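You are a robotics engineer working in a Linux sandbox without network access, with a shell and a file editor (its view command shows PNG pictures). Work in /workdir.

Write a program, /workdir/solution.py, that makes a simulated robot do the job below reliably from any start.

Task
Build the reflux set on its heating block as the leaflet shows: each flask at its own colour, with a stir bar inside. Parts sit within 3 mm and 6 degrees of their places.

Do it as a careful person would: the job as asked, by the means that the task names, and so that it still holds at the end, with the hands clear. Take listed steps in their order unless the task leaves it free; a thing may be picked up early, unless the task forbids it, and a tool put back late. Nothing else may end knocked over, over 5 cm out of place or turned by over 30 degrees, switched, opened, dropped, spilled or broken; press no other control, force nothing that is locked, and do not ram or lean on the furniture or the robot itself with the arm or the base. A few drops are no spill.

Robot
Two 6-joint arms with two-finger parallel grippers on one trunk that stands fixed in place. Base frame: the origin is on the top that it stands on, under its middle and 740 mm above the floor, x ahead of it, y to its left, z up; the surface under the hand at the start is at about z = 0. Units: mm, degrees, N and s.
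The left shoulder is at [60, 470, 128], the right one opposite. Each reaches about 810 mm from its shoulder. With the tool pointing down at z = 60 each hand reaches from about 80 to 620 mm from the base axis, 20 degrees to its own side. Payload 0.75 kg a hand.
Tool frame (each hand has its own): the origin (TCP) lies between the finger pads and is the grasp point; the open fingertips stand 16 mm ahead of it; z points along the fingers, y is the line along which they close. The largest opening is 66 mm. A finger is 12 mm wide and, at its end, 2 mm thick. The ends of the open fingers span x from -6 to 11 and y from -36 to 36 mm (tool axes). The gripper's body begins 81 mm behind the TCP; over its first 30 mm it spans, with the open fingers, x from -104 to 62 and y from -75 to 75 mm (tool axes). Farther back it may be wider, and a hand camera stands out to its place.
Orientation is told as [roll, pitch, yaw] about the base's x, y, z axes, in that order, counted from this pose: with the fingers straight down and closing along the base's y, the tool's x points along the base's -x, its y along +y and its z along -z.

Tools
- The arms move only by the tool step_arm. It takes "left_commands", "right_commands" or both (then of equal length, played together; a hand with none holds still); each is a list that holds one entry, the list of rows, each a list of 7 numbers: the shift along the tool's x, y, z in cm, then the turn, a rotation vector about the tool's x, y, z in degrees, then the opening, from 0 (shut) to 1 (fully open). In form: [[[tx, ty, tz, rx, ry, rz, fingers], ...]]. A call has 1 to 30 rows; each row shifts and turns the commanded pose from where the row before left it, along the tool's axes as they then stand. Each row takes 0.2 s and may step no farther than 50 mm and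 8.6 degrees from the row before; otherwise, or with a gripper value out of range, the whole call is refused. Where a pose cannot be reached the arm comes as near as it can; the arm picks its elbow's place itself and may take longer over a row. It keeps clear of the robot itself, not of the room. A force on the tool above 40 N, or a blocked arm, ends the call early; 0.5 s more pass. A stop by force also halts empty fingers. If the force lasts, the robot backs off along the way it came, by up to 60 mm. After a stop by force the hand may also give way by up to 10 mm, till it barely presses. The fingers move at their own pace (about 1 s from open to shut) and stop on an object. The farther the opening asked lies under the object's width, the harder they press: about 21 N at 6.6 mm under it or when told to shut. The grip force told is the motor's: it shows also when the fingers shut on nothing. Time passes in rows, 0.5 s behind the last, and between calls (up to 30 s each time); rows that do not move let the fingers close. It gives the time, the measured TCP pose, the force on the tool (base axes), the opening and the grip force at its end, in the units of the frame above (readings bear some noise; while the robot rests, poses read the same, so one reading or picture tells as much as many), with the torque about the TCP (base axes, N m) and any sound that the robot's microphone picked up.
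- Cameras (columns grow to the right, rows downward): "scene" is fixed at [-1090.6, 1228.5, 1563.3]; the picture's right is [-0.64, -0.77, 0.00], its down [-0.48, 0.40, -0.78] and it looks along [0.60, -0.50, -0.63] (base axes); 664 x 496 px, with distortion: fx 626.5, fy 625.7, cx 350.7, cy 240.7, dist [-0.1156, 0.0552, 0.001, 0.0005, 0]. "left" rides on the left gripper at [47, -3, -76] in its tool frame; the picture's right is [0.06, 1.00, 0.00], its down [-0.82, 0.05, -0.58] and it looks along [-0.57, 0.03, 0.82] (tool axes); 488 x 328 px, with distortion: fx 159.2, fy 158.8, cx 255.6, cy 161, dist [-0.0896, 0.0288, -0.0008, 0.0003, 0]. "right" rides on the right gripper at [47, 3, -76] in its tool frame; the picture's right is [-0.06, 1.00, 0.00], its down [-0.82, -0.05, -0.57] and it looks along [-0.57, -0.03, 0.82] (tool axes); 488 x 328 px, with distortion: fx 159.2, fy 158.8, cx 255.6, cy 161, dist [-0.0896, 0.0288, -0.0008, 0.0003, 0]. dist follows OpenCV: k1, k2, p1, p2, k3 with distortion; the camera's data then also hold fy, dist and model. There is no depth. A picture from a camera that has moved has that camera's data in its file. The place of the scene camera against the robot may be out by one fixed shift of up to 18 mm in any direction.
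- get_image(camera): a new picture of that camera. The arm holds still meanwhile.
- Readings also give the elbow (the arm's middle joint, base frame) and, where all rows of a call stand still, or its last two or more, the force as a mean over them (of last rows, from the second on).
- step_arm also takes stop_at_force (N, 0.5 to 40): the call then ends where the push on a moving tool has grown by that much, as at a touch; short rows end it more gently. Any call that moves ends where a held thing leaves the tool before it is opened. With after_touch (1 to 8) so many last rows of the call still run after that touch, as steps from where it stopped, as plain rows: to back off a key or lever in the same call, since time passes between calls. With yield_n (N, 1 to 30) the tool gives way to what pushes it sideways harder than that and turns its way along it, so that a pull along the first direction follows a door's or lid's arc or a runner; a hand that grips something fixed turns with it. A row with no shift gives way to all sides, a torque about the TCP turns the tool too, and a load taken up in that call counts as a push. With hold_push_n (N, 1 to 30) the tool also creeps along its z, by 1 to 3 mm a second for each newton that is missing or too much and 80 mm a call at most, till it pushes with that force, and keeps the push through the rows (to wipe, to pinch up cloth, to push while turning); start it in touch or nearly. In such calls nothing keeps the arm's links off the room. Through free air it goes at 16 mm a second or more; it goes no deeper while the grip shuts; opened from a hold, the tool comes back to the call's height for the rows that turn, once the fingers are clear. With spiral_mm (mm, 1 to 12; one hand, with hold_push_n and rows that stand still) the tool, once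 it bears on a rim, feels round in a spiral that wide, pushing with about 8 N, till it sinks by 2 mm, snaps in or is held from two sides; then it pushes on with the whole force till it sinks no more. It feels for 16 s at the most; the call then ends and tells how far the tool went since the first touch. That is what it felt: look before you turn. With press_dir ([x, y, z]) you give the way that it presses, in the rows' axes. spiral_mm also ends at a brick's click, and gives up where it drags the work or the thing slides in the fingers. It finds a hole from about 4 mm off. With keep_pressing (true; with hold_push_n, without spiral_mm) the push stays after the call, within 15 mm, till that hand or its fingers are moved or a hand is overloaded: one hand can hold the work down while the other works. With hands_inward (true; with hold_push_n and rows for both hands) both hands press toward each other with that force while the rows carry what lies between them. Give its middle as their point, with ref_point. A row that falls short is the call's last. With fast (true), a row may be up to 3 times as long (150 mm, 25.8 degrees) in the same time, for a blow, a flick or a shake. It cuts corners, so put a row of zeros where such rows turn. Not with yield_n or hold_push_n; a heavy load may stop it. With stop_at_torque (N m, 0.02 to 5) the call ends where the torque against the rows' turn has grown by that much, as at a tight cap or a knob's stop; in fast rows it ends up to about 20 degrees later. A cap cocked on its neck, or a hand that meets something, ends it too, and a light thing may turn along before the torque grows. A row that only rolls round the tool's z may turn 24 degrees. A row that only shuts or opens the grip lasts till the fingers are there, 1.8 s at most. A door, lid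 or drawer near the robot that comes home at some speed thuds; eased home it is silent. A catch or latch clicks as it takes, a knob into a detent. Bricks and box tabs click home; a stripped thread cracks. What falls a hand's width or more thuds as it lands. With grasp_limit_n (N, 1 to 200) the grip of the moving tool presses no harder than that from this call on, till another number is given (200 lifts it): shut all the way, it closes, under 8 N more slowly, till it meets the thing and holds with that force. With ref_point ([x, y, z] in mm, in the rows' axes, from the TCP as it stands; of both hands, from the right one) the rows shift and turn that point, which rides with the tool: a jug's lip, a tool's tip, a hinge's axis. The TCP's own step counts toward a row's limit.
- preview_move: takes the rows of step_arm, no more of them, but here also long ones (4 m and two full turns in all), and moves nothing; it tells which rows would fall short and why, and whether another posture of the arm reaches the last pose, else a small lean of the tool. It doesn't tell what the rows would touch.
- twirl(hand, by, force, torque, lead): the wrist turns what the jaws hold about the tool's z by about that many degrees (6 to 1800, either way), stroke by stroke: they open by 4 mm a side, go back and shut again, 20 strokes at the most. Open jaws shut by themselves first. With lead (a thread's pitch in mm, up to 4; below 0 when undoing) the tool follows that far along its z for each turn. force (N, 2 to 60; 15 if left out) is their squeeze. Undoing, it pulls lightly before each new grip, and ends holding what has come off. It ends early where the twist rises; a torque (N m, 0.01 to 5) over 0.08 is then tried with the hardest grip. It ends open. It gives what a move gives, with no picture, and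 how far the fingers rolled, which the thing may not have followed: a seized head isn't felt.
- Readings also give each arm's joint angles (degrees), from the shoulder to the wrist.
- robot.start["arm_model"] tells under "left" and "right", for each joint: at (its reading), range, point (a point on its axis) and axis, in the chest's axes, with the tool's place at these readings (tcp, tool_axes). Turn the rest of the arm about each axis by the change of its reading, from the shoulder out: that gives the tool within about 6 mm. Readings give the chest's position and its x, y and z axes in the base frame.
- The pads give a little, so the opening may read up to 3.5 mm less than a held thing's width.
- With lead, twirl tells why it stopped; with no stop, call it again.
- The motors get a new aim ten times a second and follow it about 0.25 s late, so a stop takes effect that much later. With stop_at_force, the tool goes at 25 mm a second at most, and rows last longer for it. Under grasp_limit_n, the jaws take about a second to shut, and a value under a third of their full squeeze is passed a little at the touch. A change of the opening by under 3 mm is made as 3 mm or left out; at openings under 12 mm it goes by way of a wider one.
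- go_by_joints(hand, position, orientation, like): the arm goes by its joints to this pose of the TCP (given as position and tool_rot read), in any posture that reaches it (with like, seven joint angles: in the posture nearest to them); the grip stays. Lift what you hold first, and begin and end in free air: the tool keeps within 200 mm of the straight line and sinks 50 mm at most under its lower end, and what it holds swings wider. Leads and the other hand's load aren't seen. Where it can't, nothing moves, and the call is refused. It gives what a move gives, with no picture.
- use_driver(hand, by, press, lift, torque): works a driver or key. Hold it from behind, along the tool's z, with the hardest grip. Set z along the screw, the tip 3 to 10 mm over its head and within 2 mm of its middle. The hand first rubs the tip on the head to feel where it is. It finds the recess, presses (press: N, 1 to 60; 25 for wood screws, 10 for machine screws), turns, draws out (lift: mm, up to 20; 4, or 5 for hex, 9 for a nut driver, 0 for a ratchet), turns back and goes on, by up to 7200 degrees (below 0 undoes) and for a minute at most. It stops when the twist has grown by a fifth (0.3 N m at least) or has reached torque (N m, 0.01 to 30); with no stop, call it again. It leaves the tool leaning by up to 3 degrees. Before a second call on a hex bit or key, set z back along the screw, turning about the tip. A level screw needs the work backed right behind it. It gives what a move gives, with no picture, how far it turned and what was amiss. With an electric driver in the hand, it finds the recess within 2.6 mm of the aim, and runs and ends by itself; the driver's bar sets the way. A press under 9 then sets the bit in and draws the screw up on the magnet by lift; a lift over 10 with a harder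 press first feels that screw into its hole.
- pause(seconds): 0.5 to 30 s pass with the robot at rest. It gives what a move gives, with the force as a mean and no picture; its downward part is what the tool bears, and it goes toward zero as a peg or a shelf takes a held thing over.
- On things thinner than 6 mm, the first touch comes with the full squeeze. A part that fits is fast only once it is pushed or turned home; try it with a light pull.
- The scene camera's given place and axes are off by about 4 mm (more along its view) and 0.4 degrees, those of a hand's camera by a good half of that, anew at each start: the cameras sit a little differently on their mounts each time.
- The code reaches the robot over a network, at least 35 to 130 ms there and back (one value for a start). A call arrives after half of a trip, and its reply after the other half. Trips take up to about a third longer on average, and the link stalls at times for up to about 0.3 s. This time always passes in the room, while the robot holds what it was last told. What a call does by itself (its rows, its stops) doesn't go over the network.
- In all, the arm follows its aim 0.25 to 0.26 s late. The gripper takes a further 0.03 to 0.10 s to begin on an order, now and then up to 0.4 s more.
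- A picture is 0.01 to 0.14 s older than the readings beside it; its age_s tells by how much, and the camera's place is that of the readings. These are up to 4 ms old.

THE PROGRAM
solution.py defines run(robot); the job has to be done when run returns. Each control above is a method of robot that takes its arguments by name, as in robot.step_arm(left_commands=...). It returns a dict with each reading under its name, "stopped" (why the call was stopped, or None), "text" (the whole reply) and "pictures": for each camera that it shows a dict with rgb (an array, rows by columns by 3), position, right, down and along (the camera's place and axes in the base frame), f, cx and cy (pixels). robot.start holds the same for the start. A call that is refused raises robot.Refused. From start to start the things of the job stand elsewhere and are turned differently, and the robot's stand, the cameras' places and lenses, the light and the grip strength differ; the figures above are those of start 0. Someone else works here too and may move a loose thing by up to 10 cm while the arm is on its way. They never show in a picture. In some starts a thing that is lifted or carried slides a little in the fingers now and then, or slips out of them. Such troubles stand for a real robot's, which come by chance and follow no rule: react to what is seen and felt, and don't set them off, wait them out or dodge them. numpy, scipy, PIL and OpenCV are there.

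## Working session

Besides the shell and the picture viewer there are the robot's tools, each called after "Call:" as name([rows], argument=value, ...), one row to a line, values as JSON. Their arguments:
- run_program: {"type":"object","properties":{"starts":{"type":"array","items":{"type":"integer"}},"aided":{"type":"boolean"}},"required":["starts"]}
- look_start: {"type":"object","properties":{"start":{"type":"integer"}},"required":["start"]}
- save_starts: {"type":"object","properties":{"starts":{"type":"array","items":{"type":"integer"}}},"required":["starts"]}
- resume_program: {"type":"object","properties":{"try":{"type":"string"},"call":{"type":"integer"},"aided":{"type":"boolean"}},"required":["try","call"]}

Start 0 reads:
t: 0.0
left_position: [325.6, 138.1, 233.7]
left_tool_rot: [1.0, 0.8, -0.2]
left_wrist_force: [0.2, 0.3, -0.4]
left_wrist_torque: [0.0, 0.04, -0.02]
left_finger_gap: 66.0
left_finger_force: 0.0
left_joint angles: [51.3, 14.2, 0.0, 70.3, 0.0, 96.9, 51.1]
left_elbow: [142.0, 368.0, 404.1]
right_position: [340.2, -89.1, 232.8]
right_tool_rot: [-1.1, 0.7, 0.6]
right_wrist_force: [-0.1, 0.4, 1.2]
right_wrist_torque: [0.01, 0.04, 0.02]
right_finger_gap: 66.0
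right_finger_force: 0.1
right_joint angles: [53.7, 25.6, 0.0, 52.9, 0.0, 102.8, 53.1]
right_elbow: [169.1, -322.1, 372.8]
chest position: [0.0, -0.1, 127.9]
chest axes: [[1.0, 0.0004, 0.0], [-0.0004, 1.0, 0.0], [0.0, 0.0, 1.0]]
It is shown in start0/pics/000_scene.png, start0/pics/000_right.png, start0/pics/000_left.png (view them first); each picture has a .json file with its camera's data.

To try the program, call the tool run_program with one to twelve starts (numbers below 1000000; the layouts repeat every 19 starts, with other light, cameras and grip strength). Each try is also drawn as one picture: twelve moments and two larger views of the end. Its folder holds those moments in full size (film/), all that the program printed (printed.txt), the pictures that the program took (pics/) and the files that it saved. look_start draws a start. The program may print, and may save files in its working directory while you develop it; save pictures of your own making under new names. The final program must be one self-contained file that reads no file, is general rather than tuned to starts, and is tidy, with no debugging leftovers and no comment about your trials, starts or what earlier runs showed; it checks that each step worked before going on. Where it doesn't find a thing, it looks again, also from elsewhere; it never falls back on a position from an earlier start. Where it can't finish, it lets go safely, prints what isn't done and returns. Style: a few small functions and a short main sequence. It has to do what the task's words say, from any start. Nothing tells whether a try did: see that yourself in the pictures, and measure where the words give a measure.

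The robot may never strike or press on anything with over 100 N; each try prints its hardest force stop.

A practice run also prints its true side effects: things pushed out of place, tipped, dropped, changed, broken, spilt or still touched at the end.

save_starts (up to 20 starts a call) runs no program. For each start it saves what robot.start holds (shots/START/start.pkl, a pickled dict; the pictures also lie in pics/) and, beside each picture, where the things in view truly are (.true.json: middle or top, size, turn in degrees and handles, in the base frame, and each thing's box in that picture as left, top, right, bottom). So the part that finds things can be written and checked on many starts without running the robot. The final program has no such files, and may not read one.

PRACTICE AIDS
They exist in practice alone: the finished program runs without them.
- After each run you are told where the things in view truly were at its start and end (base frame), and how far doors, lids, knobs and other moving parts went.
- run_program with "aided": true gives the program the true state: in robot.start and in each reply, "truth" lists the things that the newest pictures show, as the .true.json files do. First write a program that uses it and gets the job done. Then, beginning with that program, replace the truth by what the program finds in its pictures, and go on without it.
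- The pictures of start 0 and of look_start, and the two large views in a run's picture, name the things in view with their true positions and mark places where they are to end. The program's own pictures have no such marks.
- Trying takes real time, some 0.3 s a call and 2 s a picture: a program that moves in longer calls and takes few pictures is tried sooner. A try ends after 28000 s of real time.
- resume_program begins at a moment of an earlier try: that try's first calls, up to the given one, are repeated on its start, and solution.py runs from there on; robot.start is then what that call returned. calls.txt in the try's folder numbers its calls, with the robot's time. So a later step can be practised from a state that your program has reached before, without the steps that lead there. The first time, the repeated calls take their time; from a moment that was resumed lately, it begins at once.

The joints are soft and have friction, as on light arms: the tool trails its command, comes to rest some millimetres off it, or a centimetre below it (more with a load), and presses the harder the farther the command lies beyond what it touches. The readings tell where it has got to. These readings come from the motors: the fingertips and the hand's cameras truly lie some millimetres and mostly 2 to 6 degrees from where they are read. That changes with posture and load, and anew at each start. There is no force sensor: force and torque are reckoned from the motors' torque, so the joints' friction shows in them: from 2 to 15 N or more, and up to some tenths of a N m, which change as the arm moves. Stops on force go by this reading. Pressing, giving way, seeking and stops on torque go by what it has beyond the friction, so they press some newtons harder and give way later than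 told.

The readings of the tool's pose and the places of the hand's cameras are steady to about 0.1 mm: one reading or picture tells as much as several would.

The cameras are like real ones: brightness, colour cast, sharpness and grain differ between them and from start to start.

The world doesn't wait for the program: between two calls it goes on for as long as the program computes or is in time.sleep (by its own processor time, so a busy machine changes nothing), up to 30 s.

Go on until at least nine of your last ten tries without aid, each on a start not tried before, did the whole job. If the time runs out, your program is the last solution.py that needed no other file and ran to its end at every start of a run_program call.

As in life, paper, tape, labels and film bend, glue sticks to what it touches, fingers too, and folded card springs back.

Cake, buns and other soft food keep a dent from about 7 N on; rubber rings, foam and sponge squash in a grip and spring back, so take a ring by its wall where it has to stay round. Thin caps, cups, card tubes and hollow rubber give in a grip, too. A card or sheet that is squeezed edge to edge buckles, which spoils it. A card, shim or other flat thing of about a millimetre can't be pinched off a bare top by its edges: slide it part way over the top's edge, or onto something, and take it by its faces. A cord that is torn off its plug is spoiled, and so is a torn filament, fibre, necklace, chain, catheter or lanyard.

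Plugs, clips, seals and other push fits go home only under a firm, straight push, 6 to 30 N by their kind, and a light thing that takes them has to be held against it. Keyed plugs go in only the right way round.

```bash
cd /workdir; ls -laR . | head -50; nproc; free -g; python3 -V; python3 -c "import cv2, scipy, numpy; print(cv2.__version__, scipy.__version__, numpy.__version__)"
```

```text
.:
total 16
drwxr-xr-x  4 agent agent 4096 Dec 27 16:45 .
drwxr-xr-x 22 root  root  4096 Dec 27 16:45 ..
drwxr-xr-x  2 agent agent 4096 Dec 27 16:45 pics
drwxr-xr-x  3 agent agent 4096 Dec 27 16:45 start0

./pics:
total 8
drwxr-xr-x 2 agent agent 4096 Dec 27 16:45 .
drwxr-xr-x 4 agent agent 4096 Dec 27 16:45 ..

./start0:
total 12
drwxr-xr-x 3 agent agent 4096 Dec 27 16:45 .
drwxr-xr-x 4 agent agent 4096 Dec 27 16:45 ..
drwxr-xr-x 2 agent agent 4096 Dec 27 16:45 pics

./start0/pics:
total 992
drwxr-xr-x 2 agent agent   4096 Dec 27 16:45 .
drwxr-xr-x 3 agent agent   4096 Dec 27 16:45 ..
-rw-r--r-- 1 agent agent    273 Jan  1  1970 000_left.json
-rw-r--r-- 1 agent agent 243649 Jan  1  1970 000_left.png
-rw-r--r-- 1 agent agent    275 Jan  1  1970 000_right.json
-rw-r--r-- 1 agent agent 225911 Jan  1  1970 000_right.png
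-rw-r--r-- 1 agent agent    274 Jan  1  1970 000_scene.json
-rw-r--r-- 1 agent agent 518656 Jan  1  1970 000_scene.png
2
               total        used        free      shared  buff/cache   available
Mem:               3           0           3           0           0           3
Swap:              0           0           0
Python 3.13.15
4.12.0 1.16.1 2.3.5
```

View /workdir/start0/pics/000_scene.png

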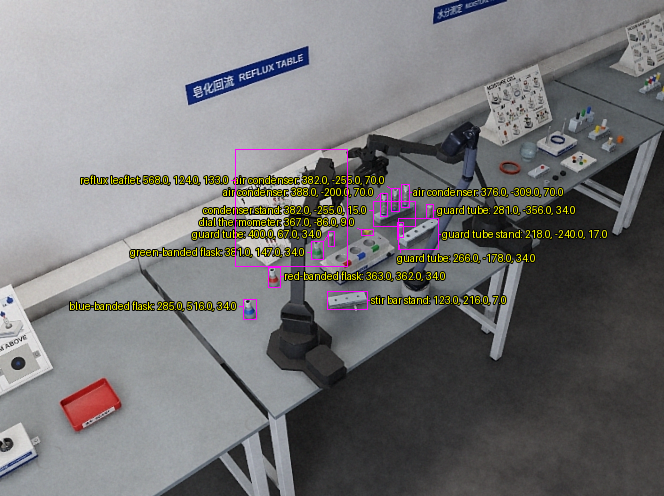

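View /workdir/start0/pics/000_left.png

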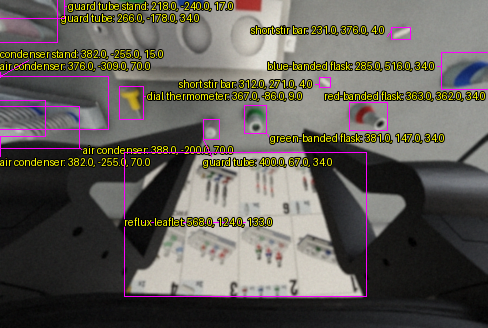

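View /workdir/start0/pics/000_right.png

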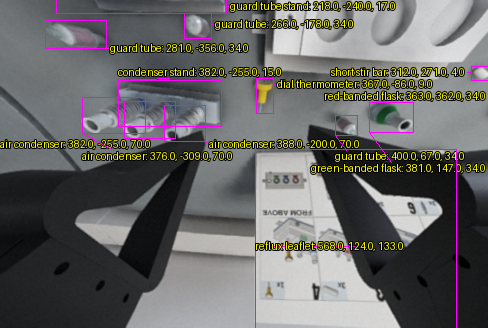

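Call:
save_starts(starts=[0,1,2,3,4,5,6,7,8,9,10,11,12,13,14,15,16,17,18])

```text
shots/0: start.pkl, pics/000_scene.true.json, pics/000_right.true.json, pics/000_left.true.json
shots/1: start.pkl, pics/000_scene.true.json, pics/000_right.true.json, pics/000_left.true.json
shots/2: start.pkl, pics/000_scene.true.json, pics/000_right.true.json, pics/000_left.true.json
shots/3: start.pkl, pics/000_scene.true.json, pics/000_right.true.json, pics/000_left.true.json
shots/4: start.pkl, pics/000_scene.true.json, pics/000_right.true.json, pics/000_left.true.json
shots/5: start.pkl, pics/000_scene.true.json, pics/000_right.true.json, pics/000_left.true.json
shots/6: start.pkl, pics/000_scene.true.json, pics/000_right.true.json, pics/000_left.true.json
shots/7: start.pkl, pics/000_scene.true.json, pics/000_right.true.json, pics/000_left.true.json
shots/8: start.pkl, pics/000_scene.true.json, pics/000_right.true.json, pics/000_left.true.json
shots/9: start.pkl, pics/000_scene.true.json, pics/000_right.true.json, pics/000_left.true.json
shots/10: start.pkl, pics/000_scene.true.json, pics/000_right.true.json, pics/000_left.true.json
shots/11: start.pkl, pics/000_scene.true.json, pics/000_right.true.json, pics/000_left.true.json
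shots/12: start.pkl, pics/000_scene.true.json, pics/000_right.true.json, pics/000_left.true.json
shots/13: start.pkl, pics/000_scene.true.json, pics/000_right.true.json, pics/000_left.true.json
shots/14: start.pkl, pics/000_scene.true.json, pics/000_right.true.json, pics/000_left.true.json
shots/15: start.pkl, pics/000_scene.true.json, pics/000_right.true.json, pics/000_left.true.json
shots/16: start.pkl, pics/000_scene.true.json, pics/000_right.true.json, pics/000_left.true.json
shots/17: start.pkl, pics/000_scene.true.json, pics/000_right.true.json, pics/000_left.true.json
shots/18: start.pkl, pics/000_scene.true.json, pics/000_right.true.json, pics/000_left.true.json
```

```bash
cd /workdir; cat start0/pics/*.json; ls -R shots | head -40
```

```text
{"position": [279.0, 134.7, 310.3], "right": [-0.0577, 0.9982, 0.0174], "down": [0.8249, 0.0378, 0.564], "along": [0.5623, 0.0469, -0.8256], "f": 159.2, "cx": 255.6, "cy": 161.0, "fy": 158.8, "dist": [-0.0896, 0.0288, -0.0008, 0.0003, 0], "model": "radial", "age_s": 0.017}{"position": [293.9, -84.9, 308.9], "right": [0.0479, 0.9987, -0.0206], "down": [0.8244, -0.0278, 0.5653], "along": [0.5639, -0.044, -0.8246], "f": 159.2, "cx": 255.6, "cy": 161.0, "fy": 158.8, "dist": [-0.0896, 0.0288, -0.0008, 0.0003, 0], "model": "radial", "age_s": 0.043}{"position": [-1090.6, 1228.5, 1563.3], "right": [-0.641, -0.7675, 0.0], "down": [-0.4841, 0.4043, -0.776], "along": [0.5956, -0.4974, -0.6308], "f": 626.5, "cx": 350.7, "cy": 240.7, "fy": 625.7, "dist": [-0.1156, 0.0552, 0.001, 0.0005, 0], "model": "radial", "age_s": 0.06}shots:
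0
1
10
11
12
13
14
15
16
17
18
2
3
4
5
6
7
8
9

shots/0:
pics
start.pkl

shots/0/pics:
000_left.json
000_left.png
000_left.true.json
000_right.json
000_right.png
000_right.true.json
000_scene.json
000_scene.png
000_scene.true.json

shots/1:
pics
start.pkl
```

```bash
cd /workdir; for c in scene left right; do python3 -c "
import json,sys
d=json.load(open('shots/0/pics/000_$c.true.json'))
print(type(d))
for x in (d if isinstance(d,list) else d.items()): print(x)
"; done; python3 -c "
import pickle
d=pickle.load(open('shots/0/start.pkl','rb'))
for k,v in d.items():
    if k=='pictures':
        for c,p in v.items(): print(c,{a:(b if a!='rgb' else b.shape) for a,b in p.items()})
    else: print(k,repr(v))
"
```

```text
<class 'dict'>
('time_s', 0.0)
('things', [{'name': 'red-banded flask', 'centre': [363.0, 362.0, 34.0], 'size': [42.0, 42.0, 68.0], 'yaw': 108.0, 'tilt': 0, 'foot_top_z': [0.0, 68.0], 'box': [268, 267, 280, 287]}, {'name': 'short stir bar', 'centre': [231.0, 376.0, 4.0], 'size': [8.0, 8.0, 25.0], 'yaw': -156.0, 'tilt': 90, 'foot_top_z': [-2.0, 10.0]}, {'name': 'air condenser', 'centre': [388.0, -200.0, 70.0], 'size': [28.0, 28.0, 120.0], 'yaw': -96.0, 'tilt': 0, 'foot_top_z': [10.0, 130.0], 'box': [380, 193, 387, 216]}, {'name': 'guard tube', 'centre': [266.0, -178.0, 34.0], 'size': [22.0, 22.0, 68.0], 'yaw': -111.0, 'tilt': 0, 'foot_top_z': [0.0, 68.0], 'box': [397, 222, 403, 237]}, {'name': 'blue-banded flask', 'centre': [285.0, 516.0, 34.0], 'size': [42.0, 42.0, 68.0], 'yaw': 126.0, 'tilt': 0, 'foot_top_z': [0.0, 68.0], 'box': [243, 299, 256, 319]}, {'name': 'short stir bar', 'centre': [312.0, 271.0, 4.0], 'size': [8.0, 8.0, 25.0], 'yaw': -27.0, 'tilt': 90, 'foot_top_z': [-2.0, 10.0]}, {'name': 'air condenser', 'centre': [382.0, -255.0, 70.0], 'size': [28.0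, 28.0, 120.0], 'yaw': -96.0, 'tilt': 0, 'foot_top_z': [10.0, 130.0], 'box': [391, 188, 399, 211]}, {'name': 'guard tube', 'centre': [400.0, 67.0, 34.0], 'size': [22.0, 22.0, 68.0], 'yaw': 143.0, 'tilt': 0, 'foot_top_z': [0.0, 68.0], 'box': [328, 231, 334, 246]}, {'name': 'green-banded flask', 'centre': [381.0, 147.0, 34.0], 'size': [42.0, 42.0, 68.0], 'yaw': -126.0, 'tilt': 0, 'foot_top_z': [0.0, 68.0], 'box': [311, 241, 323, 259]}, {'name': 'air condenser', 'centre': [376.0, -309.0, 70.0], 'size': [28.0, 28.0, 120.0], 'yaw': -96.0, 'tilt': 0, 'foot_top_z': [10.0, 130.0], 'box': [401, 184, 409, 207]}, {'name': 'guard tube', 'centre': [281.0, -356.0, 34.0], 'size': [22.0, 22.0, 68.0], 'yaw': 161.0, 'tilt': 0, 'foot_top_z': [0.0, 68.0], 'box': [426, 204, 433, 218]}, {'name': 'dial thermometer', 'centre': [367.0, -86.0, 9.0], 'size': [28.0, 28.0, 61.0], 'yaw': -94.0, 'tilt': 77, 'foot_top_z': [-13.0, 30.0], 'box': [361, 229, 373, 235]}, {'name': 'condenser stand', 'centre': [382.0, -255.0, 15.0], 'size': [177.0, 56.0, 30.0], 'yaw': -96.0, 'tilt': 0, 'foot_top_z': [0.0, 30.0], 'box': [373, 201, 415, 226]}, {'name': 'reflux leaflet', 'centre': [568.0, 124.0, 133.0], 'size': [420.0, 193.0, 265.0], 'yaw': -86.0, 'tilt': 0, 'foot_top_z': [0.0, 265.0], 'box': [235, 149, 347, 266]}, {'name': 'guard tube stand', 'centre': [218.0, -240.0, 17.0], 'size': [188.0, 56.0, 34.0], 'yaw': -90.0, 'tilt': 0, 'foot_top_z': [0.0, 34.0], 'box': [398, 218, 438, 249]}, {'name': 'stir bar stand', 'centre': [123.0, 216.0, 7.0], 'size': [132.0, 56.0, 14.0], 'yaw': -116.0, 'tilt': 0, 'foot_top_z': [0.0, 14.0], 'box': [327, 291, 367, 309]}])
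<class 'dict'>
('time_s', 0.0)
('things', [{'name': 'red-banded flask', 'centre': [363.0, 362.0, 34.0], 'size': [42.0, 42.0, 68.0], 'yaw': 108.0, 'tilt': 0, 'foot_top_z': [0.0, 68.0], 'box': [349, 102, 387, 130]}, {'name': 'short stir bar', 'centre': [231.0, 376.0, 4.0], 'size': [8.0, 8.0, 25.0], 'yaw': -156.0, 'tilt': 90, 'foot_top_z': [-2.0, 10.0], 'box': [391, 27, 410, 39]}, {'name': 'air condenser', 'centre': [388.0, -200.0, 70.0], 'size': [28.0, 28.0, 120.0], 'yaw': -96.0, 'tilt': 0, 'foot_top_z': [10.0, 130.0], 'box': [-42, 106, 79, 148]}, {'name': 'guard tube', 'centre': [266.0, -178.0, 34.0], 'size': [22.0, 22.0, 68.0], 'yaw': -111.0, 'tilt': 0, 'foot_top_z': [0.0, 68.0], 'box': [-58, -8, 57, 42]}, {'name': 'blue-banded flask', 'centre': [285.0, 516.0, 34.0], 'size': [42.0, 42.0, 68.0], 'yaw': 126.0, 'tilt': 0, 'foot_top_z': [0.0, 68.0], 'box': [441, 52, 540, 89]}, {'name': 'short stir bar', 'centre': [312.0, 271.0, 4.0], 'size': [8.0, 8.0, 25.0], 'yaw': -27.0, 'tilt': 90, 'foot_top_z': [-2.0, 10.0], 'box': [319, 77, 330, 87]}, {'name': 'air condenser', 'centre': [382.0, -255.0, 70.0], 'size': [28.0, 28.0, 120.0], 'yaw': -96.0, 'tilt': 0, 'foot_top_z': [10.0, 130.0], 'box': [-48, 100, 45, 136]}, {'name': 'guard tube', 'centre': [400.0, 67.0, 34.0], 'size': [22.0, 22.0, 68.0], 'yaw': 143.0, 'tilt': 0, 'foot_top_z': [0.0, 68.0], 'box': [203, 119, 219, 139]}, {'name': 'green-banded flask', 'centre': [381.0, 147.0, 34.0], 'size': [42.0, 42.0, 68.0], 'yaw': -126.0, 'tilt': 0, 'foot_top_z': [0.0, 68.0], 'box': [244, 105, 266, 133]}, {'name': 'air condenser', 'centre': [376.0, -309.0, 70.0], 'size': [28.0, 28.0, 120.0], 'yaw': -96.0, 'tilt': 0, 'foot_top_z': [10.0, 130.0], 'box': [-49, 94, -2, 113]}, {'name': 'guard tube', 'centre': [281.0, -356.0, 34.0], 'size': [22.0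, 22.0, 68.0], 'yaw': 161.0, 'tilt': 0, 'foot_top_z': [0.0, 68.0]}, {'name': 'dial thermometer', 'centre': [367.0, -86.0, 9.0], 'size': [28.0, 28.0, 61.0], 'yaw': -94.0, 'tilt': 77, 'foot_top_z': [-13.0, 30.0], 'box': [119, 86, 143, 119]}, {'name': 'condenser stand', 'centre': [382.0, -255.0, 15.0], 'size': [177.0, 56.0, 30.0], 'yaw': -96.0, 'tilt': 0, 'foot_top_z': [0.0, 30.0], 'box': [-52, 76, 108, 129]}, {'name': 'reflux leaflet', 'centre': [568.0, 124.0, 133.0], 'size': [420.0, 193.0, 265.0], 'yaw': -86.0, 'tilt': 0, 'foot_top_z': [0.0, 265.0], 'box': [124, 152, 366, 296]}, {'name': 'guard tube stand', 'centre': [218.0, -240.0, 17.0], 'size': [188.0, 56.0, 34.0], 'yaw': -90.0, 'tilt': 0, 'foot_top_z': [0.0, 34.0], 'box': [-110, -84, 64, 18]}, {'name': 'stir bar stand', 'centre': [123.0, 216.0, 7.0], 'size': [132.0, 56.0, 14.0], 'yaw': -116.0, 'tilt': 0, 'foot_top_z': [0.0, 14.0]}])
<class 'dict'>
('time_s', 0.0)
('things', [{'name': 'red-banded flask', 'centre': [363.0, 362.0, 34.0], 'size': [42.0, 42.0, 68.0], 'yaw': 108.0, 'tilt': 0, 'foot_top_z': [0.0, 68.0], 'box': [490, 88, 562, 120]}, {'name': 'short stir bar', 'centre': [231.0, 376.0, 4.0], 'size': [8.0, 8.0, 25.0], 'yaw': -156.0, 'tilt': 90, 'foot_top_z': [-2.0, 10.0]}, {'name': 'air condenser', 'centre': [388.0, -200.0, 70.0], 'size': [28.0, 28.0, 120.0], 'yaw': -96.0, 'tilt': 0, 'foot_top_z': [10.0, 130.0], 'box': [164, 105, 205, 141]}, {'name': 'guard tube', 'centre': [266.0, -178.0, 34.0], 'size': [22.0, 22.0, 68.0], 'yaw': -111.0, 'tilt': 0, 'foot_top_z': [0.0, 68.0], 'box': [184, 13, 211, 38]}, {'name': 'blue-banded flask', 'centre': [285.0, 516.0, 34.0], 'size': [42.0, 42.0, 68.0], 'yaw': 126.0, 'tilt': 0, 'foot_top_z': [0.0, 68.0]}, {'name': 'short stir bar', 'centre': [312.0, 271.0, 4.0], 'size': [8.0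, 8.0, 25.0], 'yaw': -27.0, 'tilt': 90, 'foot_top_z': [-2.0, 10.0], 'box': [471, 66, 491, 80]}, {'name': 'air condenser', 'centre': [382.0, -255.0, 70.0], 'size': [28.0, 28.0, 120.0], 'yaw': -96.0, 'tilt': 0, 'foot_top_z': [10.0, 130.0], 'box': [124, 101, 175, 138]}, {'name': 'guard tube', 'centre': [400.0, 67.0, 34.0], 'size': [22.0, 22.0, 68.0], 'yaw': 143.0, 'tilt': 0, 'foot_top_z': [0.0, 68.0], 'box': [335, 115, 357, 135]}, {'name': 'green-banded flask', 'centre': [381.0, 147.0, 34.0], 'size': [42.0, 42.0, 68.0], 'yaw': -126.0, 'tilt': 0, 'foot_top_z': [0.0, 68.0], 'box': [369, 102, 413, 132]}, {'name': 'air condenser', 'centre': [376.0, -309.0, 70.0], 'size': [28.0, 28.0, 120.0], 'yaw': -96.0, 'tilt': 0, 'foot_top_z': [10.0, 130.0], 'box': [82, 97, 145, 133]}, {'name': 'guard tube', 'centre': [281.0, -356.0, 34.0], 'size': [22.0, 22.0, 68.0], 'yaw': 161.0, 'tilt': 0, 'foot_top_z': [0.0, 68.0], 'box': [45, 20, 106, 48]}, {'name': 'dial thermometer', 'centre': [367.0, -86.0, 9.0], 'size': [28.0, 28.0, 61.0], 'yaw': -94.0, 'tilt': 77, 'foot_top_z': [-13.0, 30.0], 'box': [256, 78, 273, 113]}, {'name': 'condenser stand', 'centre': [382.0, -255.0, 15.0], 'size': [177.0, 56.0, 30.0], 'yaw': -96.0, 'tilt': 0, 'foot_top_z': [0.0, 30.0], 'box': [118, 80, 221, 126]}, {'name': 'reflux leaflet', 'centre': [568.0, 124.0, 133.0], 'size': [420.0, 193.0, 265.0], 'yaw': -86.0, 'tilt': 0, 'foot_top_z': [0.0, 265.0], 'box': [255, 149, 456, 339]}, {'name': 'guard tube stand', 'centre': [218.0, -240.0, 17.0], 'size': [188.0, 56.0, 34.0], 'yaw': -90.0, 'tilt': 0, 'foot_top_z': [0.0, 34.0], 'box': [56, -35, 226, 13]}, {'name': 'stir bar stand', 'centre': [123.0, 216.0, 7.0], 'size': [132.0, 56.0, 14.0], 'yaw': -116.0, 'tilt': 0, 'foot_top_z': [0.0, 14.0]}])
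stopped None
text 't: 0.0\nleft_position: [325.6, 138.1, 233.7]\nleft_tool_rot: [1.0, 0.8, -0.2]\nleft_wrist_force: [0.2, 0.3, -0.4]\nleft_wrist_torque: [0.0, 0.04, -0.02]\nleft_finger_gap: 66.0\nleft_finger_force: 0.0\nleft_joint angles: [51.3, 14.2, 0.0, 70.3, 0.0, 96.9, 51.1]\nleft_elbow: [142.0, 368.0, 404.1]\nright_position: [340.2, -89.1, 232.8]\nright_tool_rot: [-1.1, 0.7, 0.6]\nright_wrist_force: [-0.1, 0.4, 1.2]\nright_wrist_torque: [0.01, 0.04, 0.02]\nright_finger_gap: 66.0\nright_finger_force: 0.1\nright_joint angles: [53.7, 25.6, 0.0, 52.9, 0.0, 102.8, 53.1]\nright_elbow: [169.1, -322.1, 372.8]\nchest position: [0.0, -0.1, 127.9]\nchest axes: [[1.0, 0.0004, 0.0], [-0.0004, 1.0, 0.0], [0.0, 0.0, 1.0]]'
t 0.0
left_position [325.6, 138.1, 233.7]
left_tool_rot [1.0, 0.8, -0.2]
left_wrist_force [0.2, 0.3, -0.4]
left_wrist_torque [0.0, 0.04, -0.02]
left_finger_gap 66.0
left_finger_force 0.0
left_joint angles [51.3, 14.2, 0.0, 70.3, 0.0, 96.9, 51.1]
left_elbow [142.0, 368.0, 404.1]
right_position [340.2, -89.1, 232.8]
right_tool_rot [-1.1, 0.7, 0.6]
right_wrist_force [-0.1, 0.4, 1.2]
right_wrist_torque [0.01, 0.04, 0.02]
right_finger_gap 66.0
right_finger_force 0.1
right_joint angles [53.7, 25.6, 0.0, 52.9, 0.0, 102.8, 53.1]
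right_elbow [169.1, -322.1, 372.8]
chest position [0.0, -0.1, 127.9]
chest axes [[1.0, 0.0004, 0.0], [-0.0004, 1.0, 0.0], [0.0, 0.0, 1.0]]
scene {'position': array([-1090.6,  1228.5,  1563.3]), 'right': array([-0.641 , -0.7675,  0.    ]), 'down': array([-0.4841,  0.4043, -0.776 ]), 'along': array([ 0.5956, -0.4974, -0.6308]), 'f': 626.5, 'cx': 350.7, 'cy': 240.7, 'fy': 625.7, 'dist': array([-0.1156,  0.0552,  0.001 ,  0.0005,  0.    ]), 'model': 'radial', 'age_s': 0.06, 'rgb': (496, 664, 3)}
right {'position': array([293.9, -84.9, 308.9]), 'right': array([ 0.0479,  0.9987, -0.0206]), 'down': array([ 0.8244, -0.0278,  0.5653]), 'along': array([ 0.5639, -0.044 , -0.8246]), 'f': 159.2, 'cx': 255.6, 'cy': 161.0, 'fy': 158.8, 'dist': array([-0.0896,  0.0288, -0.0008,  0.0003,  0.    ]), 'model': 'radial', 'age_s': 0.043, 'rgb': (328, 488, 3)}
left {'position': array([279. , 134.7, 310.3]), 'right': array([-0.0577,  0.9982,  0.0174]), 'down': array([0.8249, 0.0378, 0.564 ]), 'along': array([ 0.5623,  0.0469, -0.8256]), 'f': 159.2, 'cx': 255.6, 'cy': 161.0, 'fy': 158.8, 'dist': array([-0.0896,  0.0288, -0.0008,  0.0003,  0.    ]), 'model': 'radial', 'age_s': 0.017, 'rgb': (328, 488, 3)}
arm_model {'left': {'at': [51.34, 14.19, 0.0, 70.26, 0.02, 96.86, 51.06], 'range': [[-175.0, 175.0], [-104.0, 70.0], [0.0, 0.0], [2.0, 178.0], [-175.0, 175.0], [-105.0, 126.0], [-175.0, 175.0]], 'point': [[60.0, 470.0, -48.0], [60.0, 470.0, 0.0], [60.0, 470.0, 0.0], [142.0, 367.5, 276.3], [266.3, 212.1, 295.7], [328.5, 134.3, 305.3], [327.0, 136.2, 200.6]], 'axis': [[0.0, 0.0, -1.0], [0.7809, 0.6246, 0.0], [0.0, 0.0, 0.0], [0.7809, 0.6246, 0.0], [-0.6217, 0.7772, -0.0968], [0.7809, 0.6246, -0.0004], [0.0146, -0.0176, 0.9997]], 'slides': [False, False, False, False, False, False, False], 'tcp': [325.7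, 137.8, 105.7], 'tool_axes': [[-0.9999, 0.0041, 0.0138], [0.0043, 0.9998, 0.0175], [-0.0138, 0.0176, -0.9998]]}, 'right': {'at': [53.7, 25.59, 0.0, 52.91, -0.04, 102.83, 53.08], 'range': [[-175.0, 175.0], [-104.0, 70.0], [0.0, 0.0], [2.0, 178.0], [-175.0, 175.0], [-105.0, 126.0], [-175.0, 175.0]], 'point': [[60.0, -470.0, -48.0], [60.0, -470.0, 0.0], [60.0, -470.0, 0.0], [168.5, -322.3, 244.9], [284.6, -164.3, 284.7], [342.6, -85.4, 304.7], [341.2, -87.3, 200.0]], 'axis': [[0.0, 0.0, 1.0], [-0.8059, 0.592, 0.0], [0.0, 0.0, 0.0], [-0.8059, 0.592, 0.0], [0.5802, 0.7897, 0.1994], [-0.8058, 0.5922, -0.0007], [-0.0132, -0.019, -0.9997]], 'slides': [False, False, False, False, False, False, False], 'tcp': [340.0, -89.2, 105.0], 'tool_axes': [[-0.9999, -0.0097, 0.0126], [-0.01, 0.9998, -0.0189], [-0.0124, -0.019, -0.9997]]}}
```

```bash
cd /workdir; mkdir -p v; python3 -c "
import cv2
im=cv2.imread('shots/0/pics/000_scene.png')
c=im[120:380,210:500]
cv2.imwrite('v/a.png',cv2.resize(c,None,fx=4,fy=4,interpolation=cv2.INTER_CUBIC))
import numpy as np
l=cv2.imread('shots/0/pics/000_left.png');r=cv2.imread('shots/0/pics/000_right.png')
cv2.imwrite('v/b.png',cv2.resize(np.vstack([l,r])[::-1,::-1],None,fx=2.5,fy=2.5,interpolation=cv2.INTER_CUBIC))
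"
```

```text
(no output)
```

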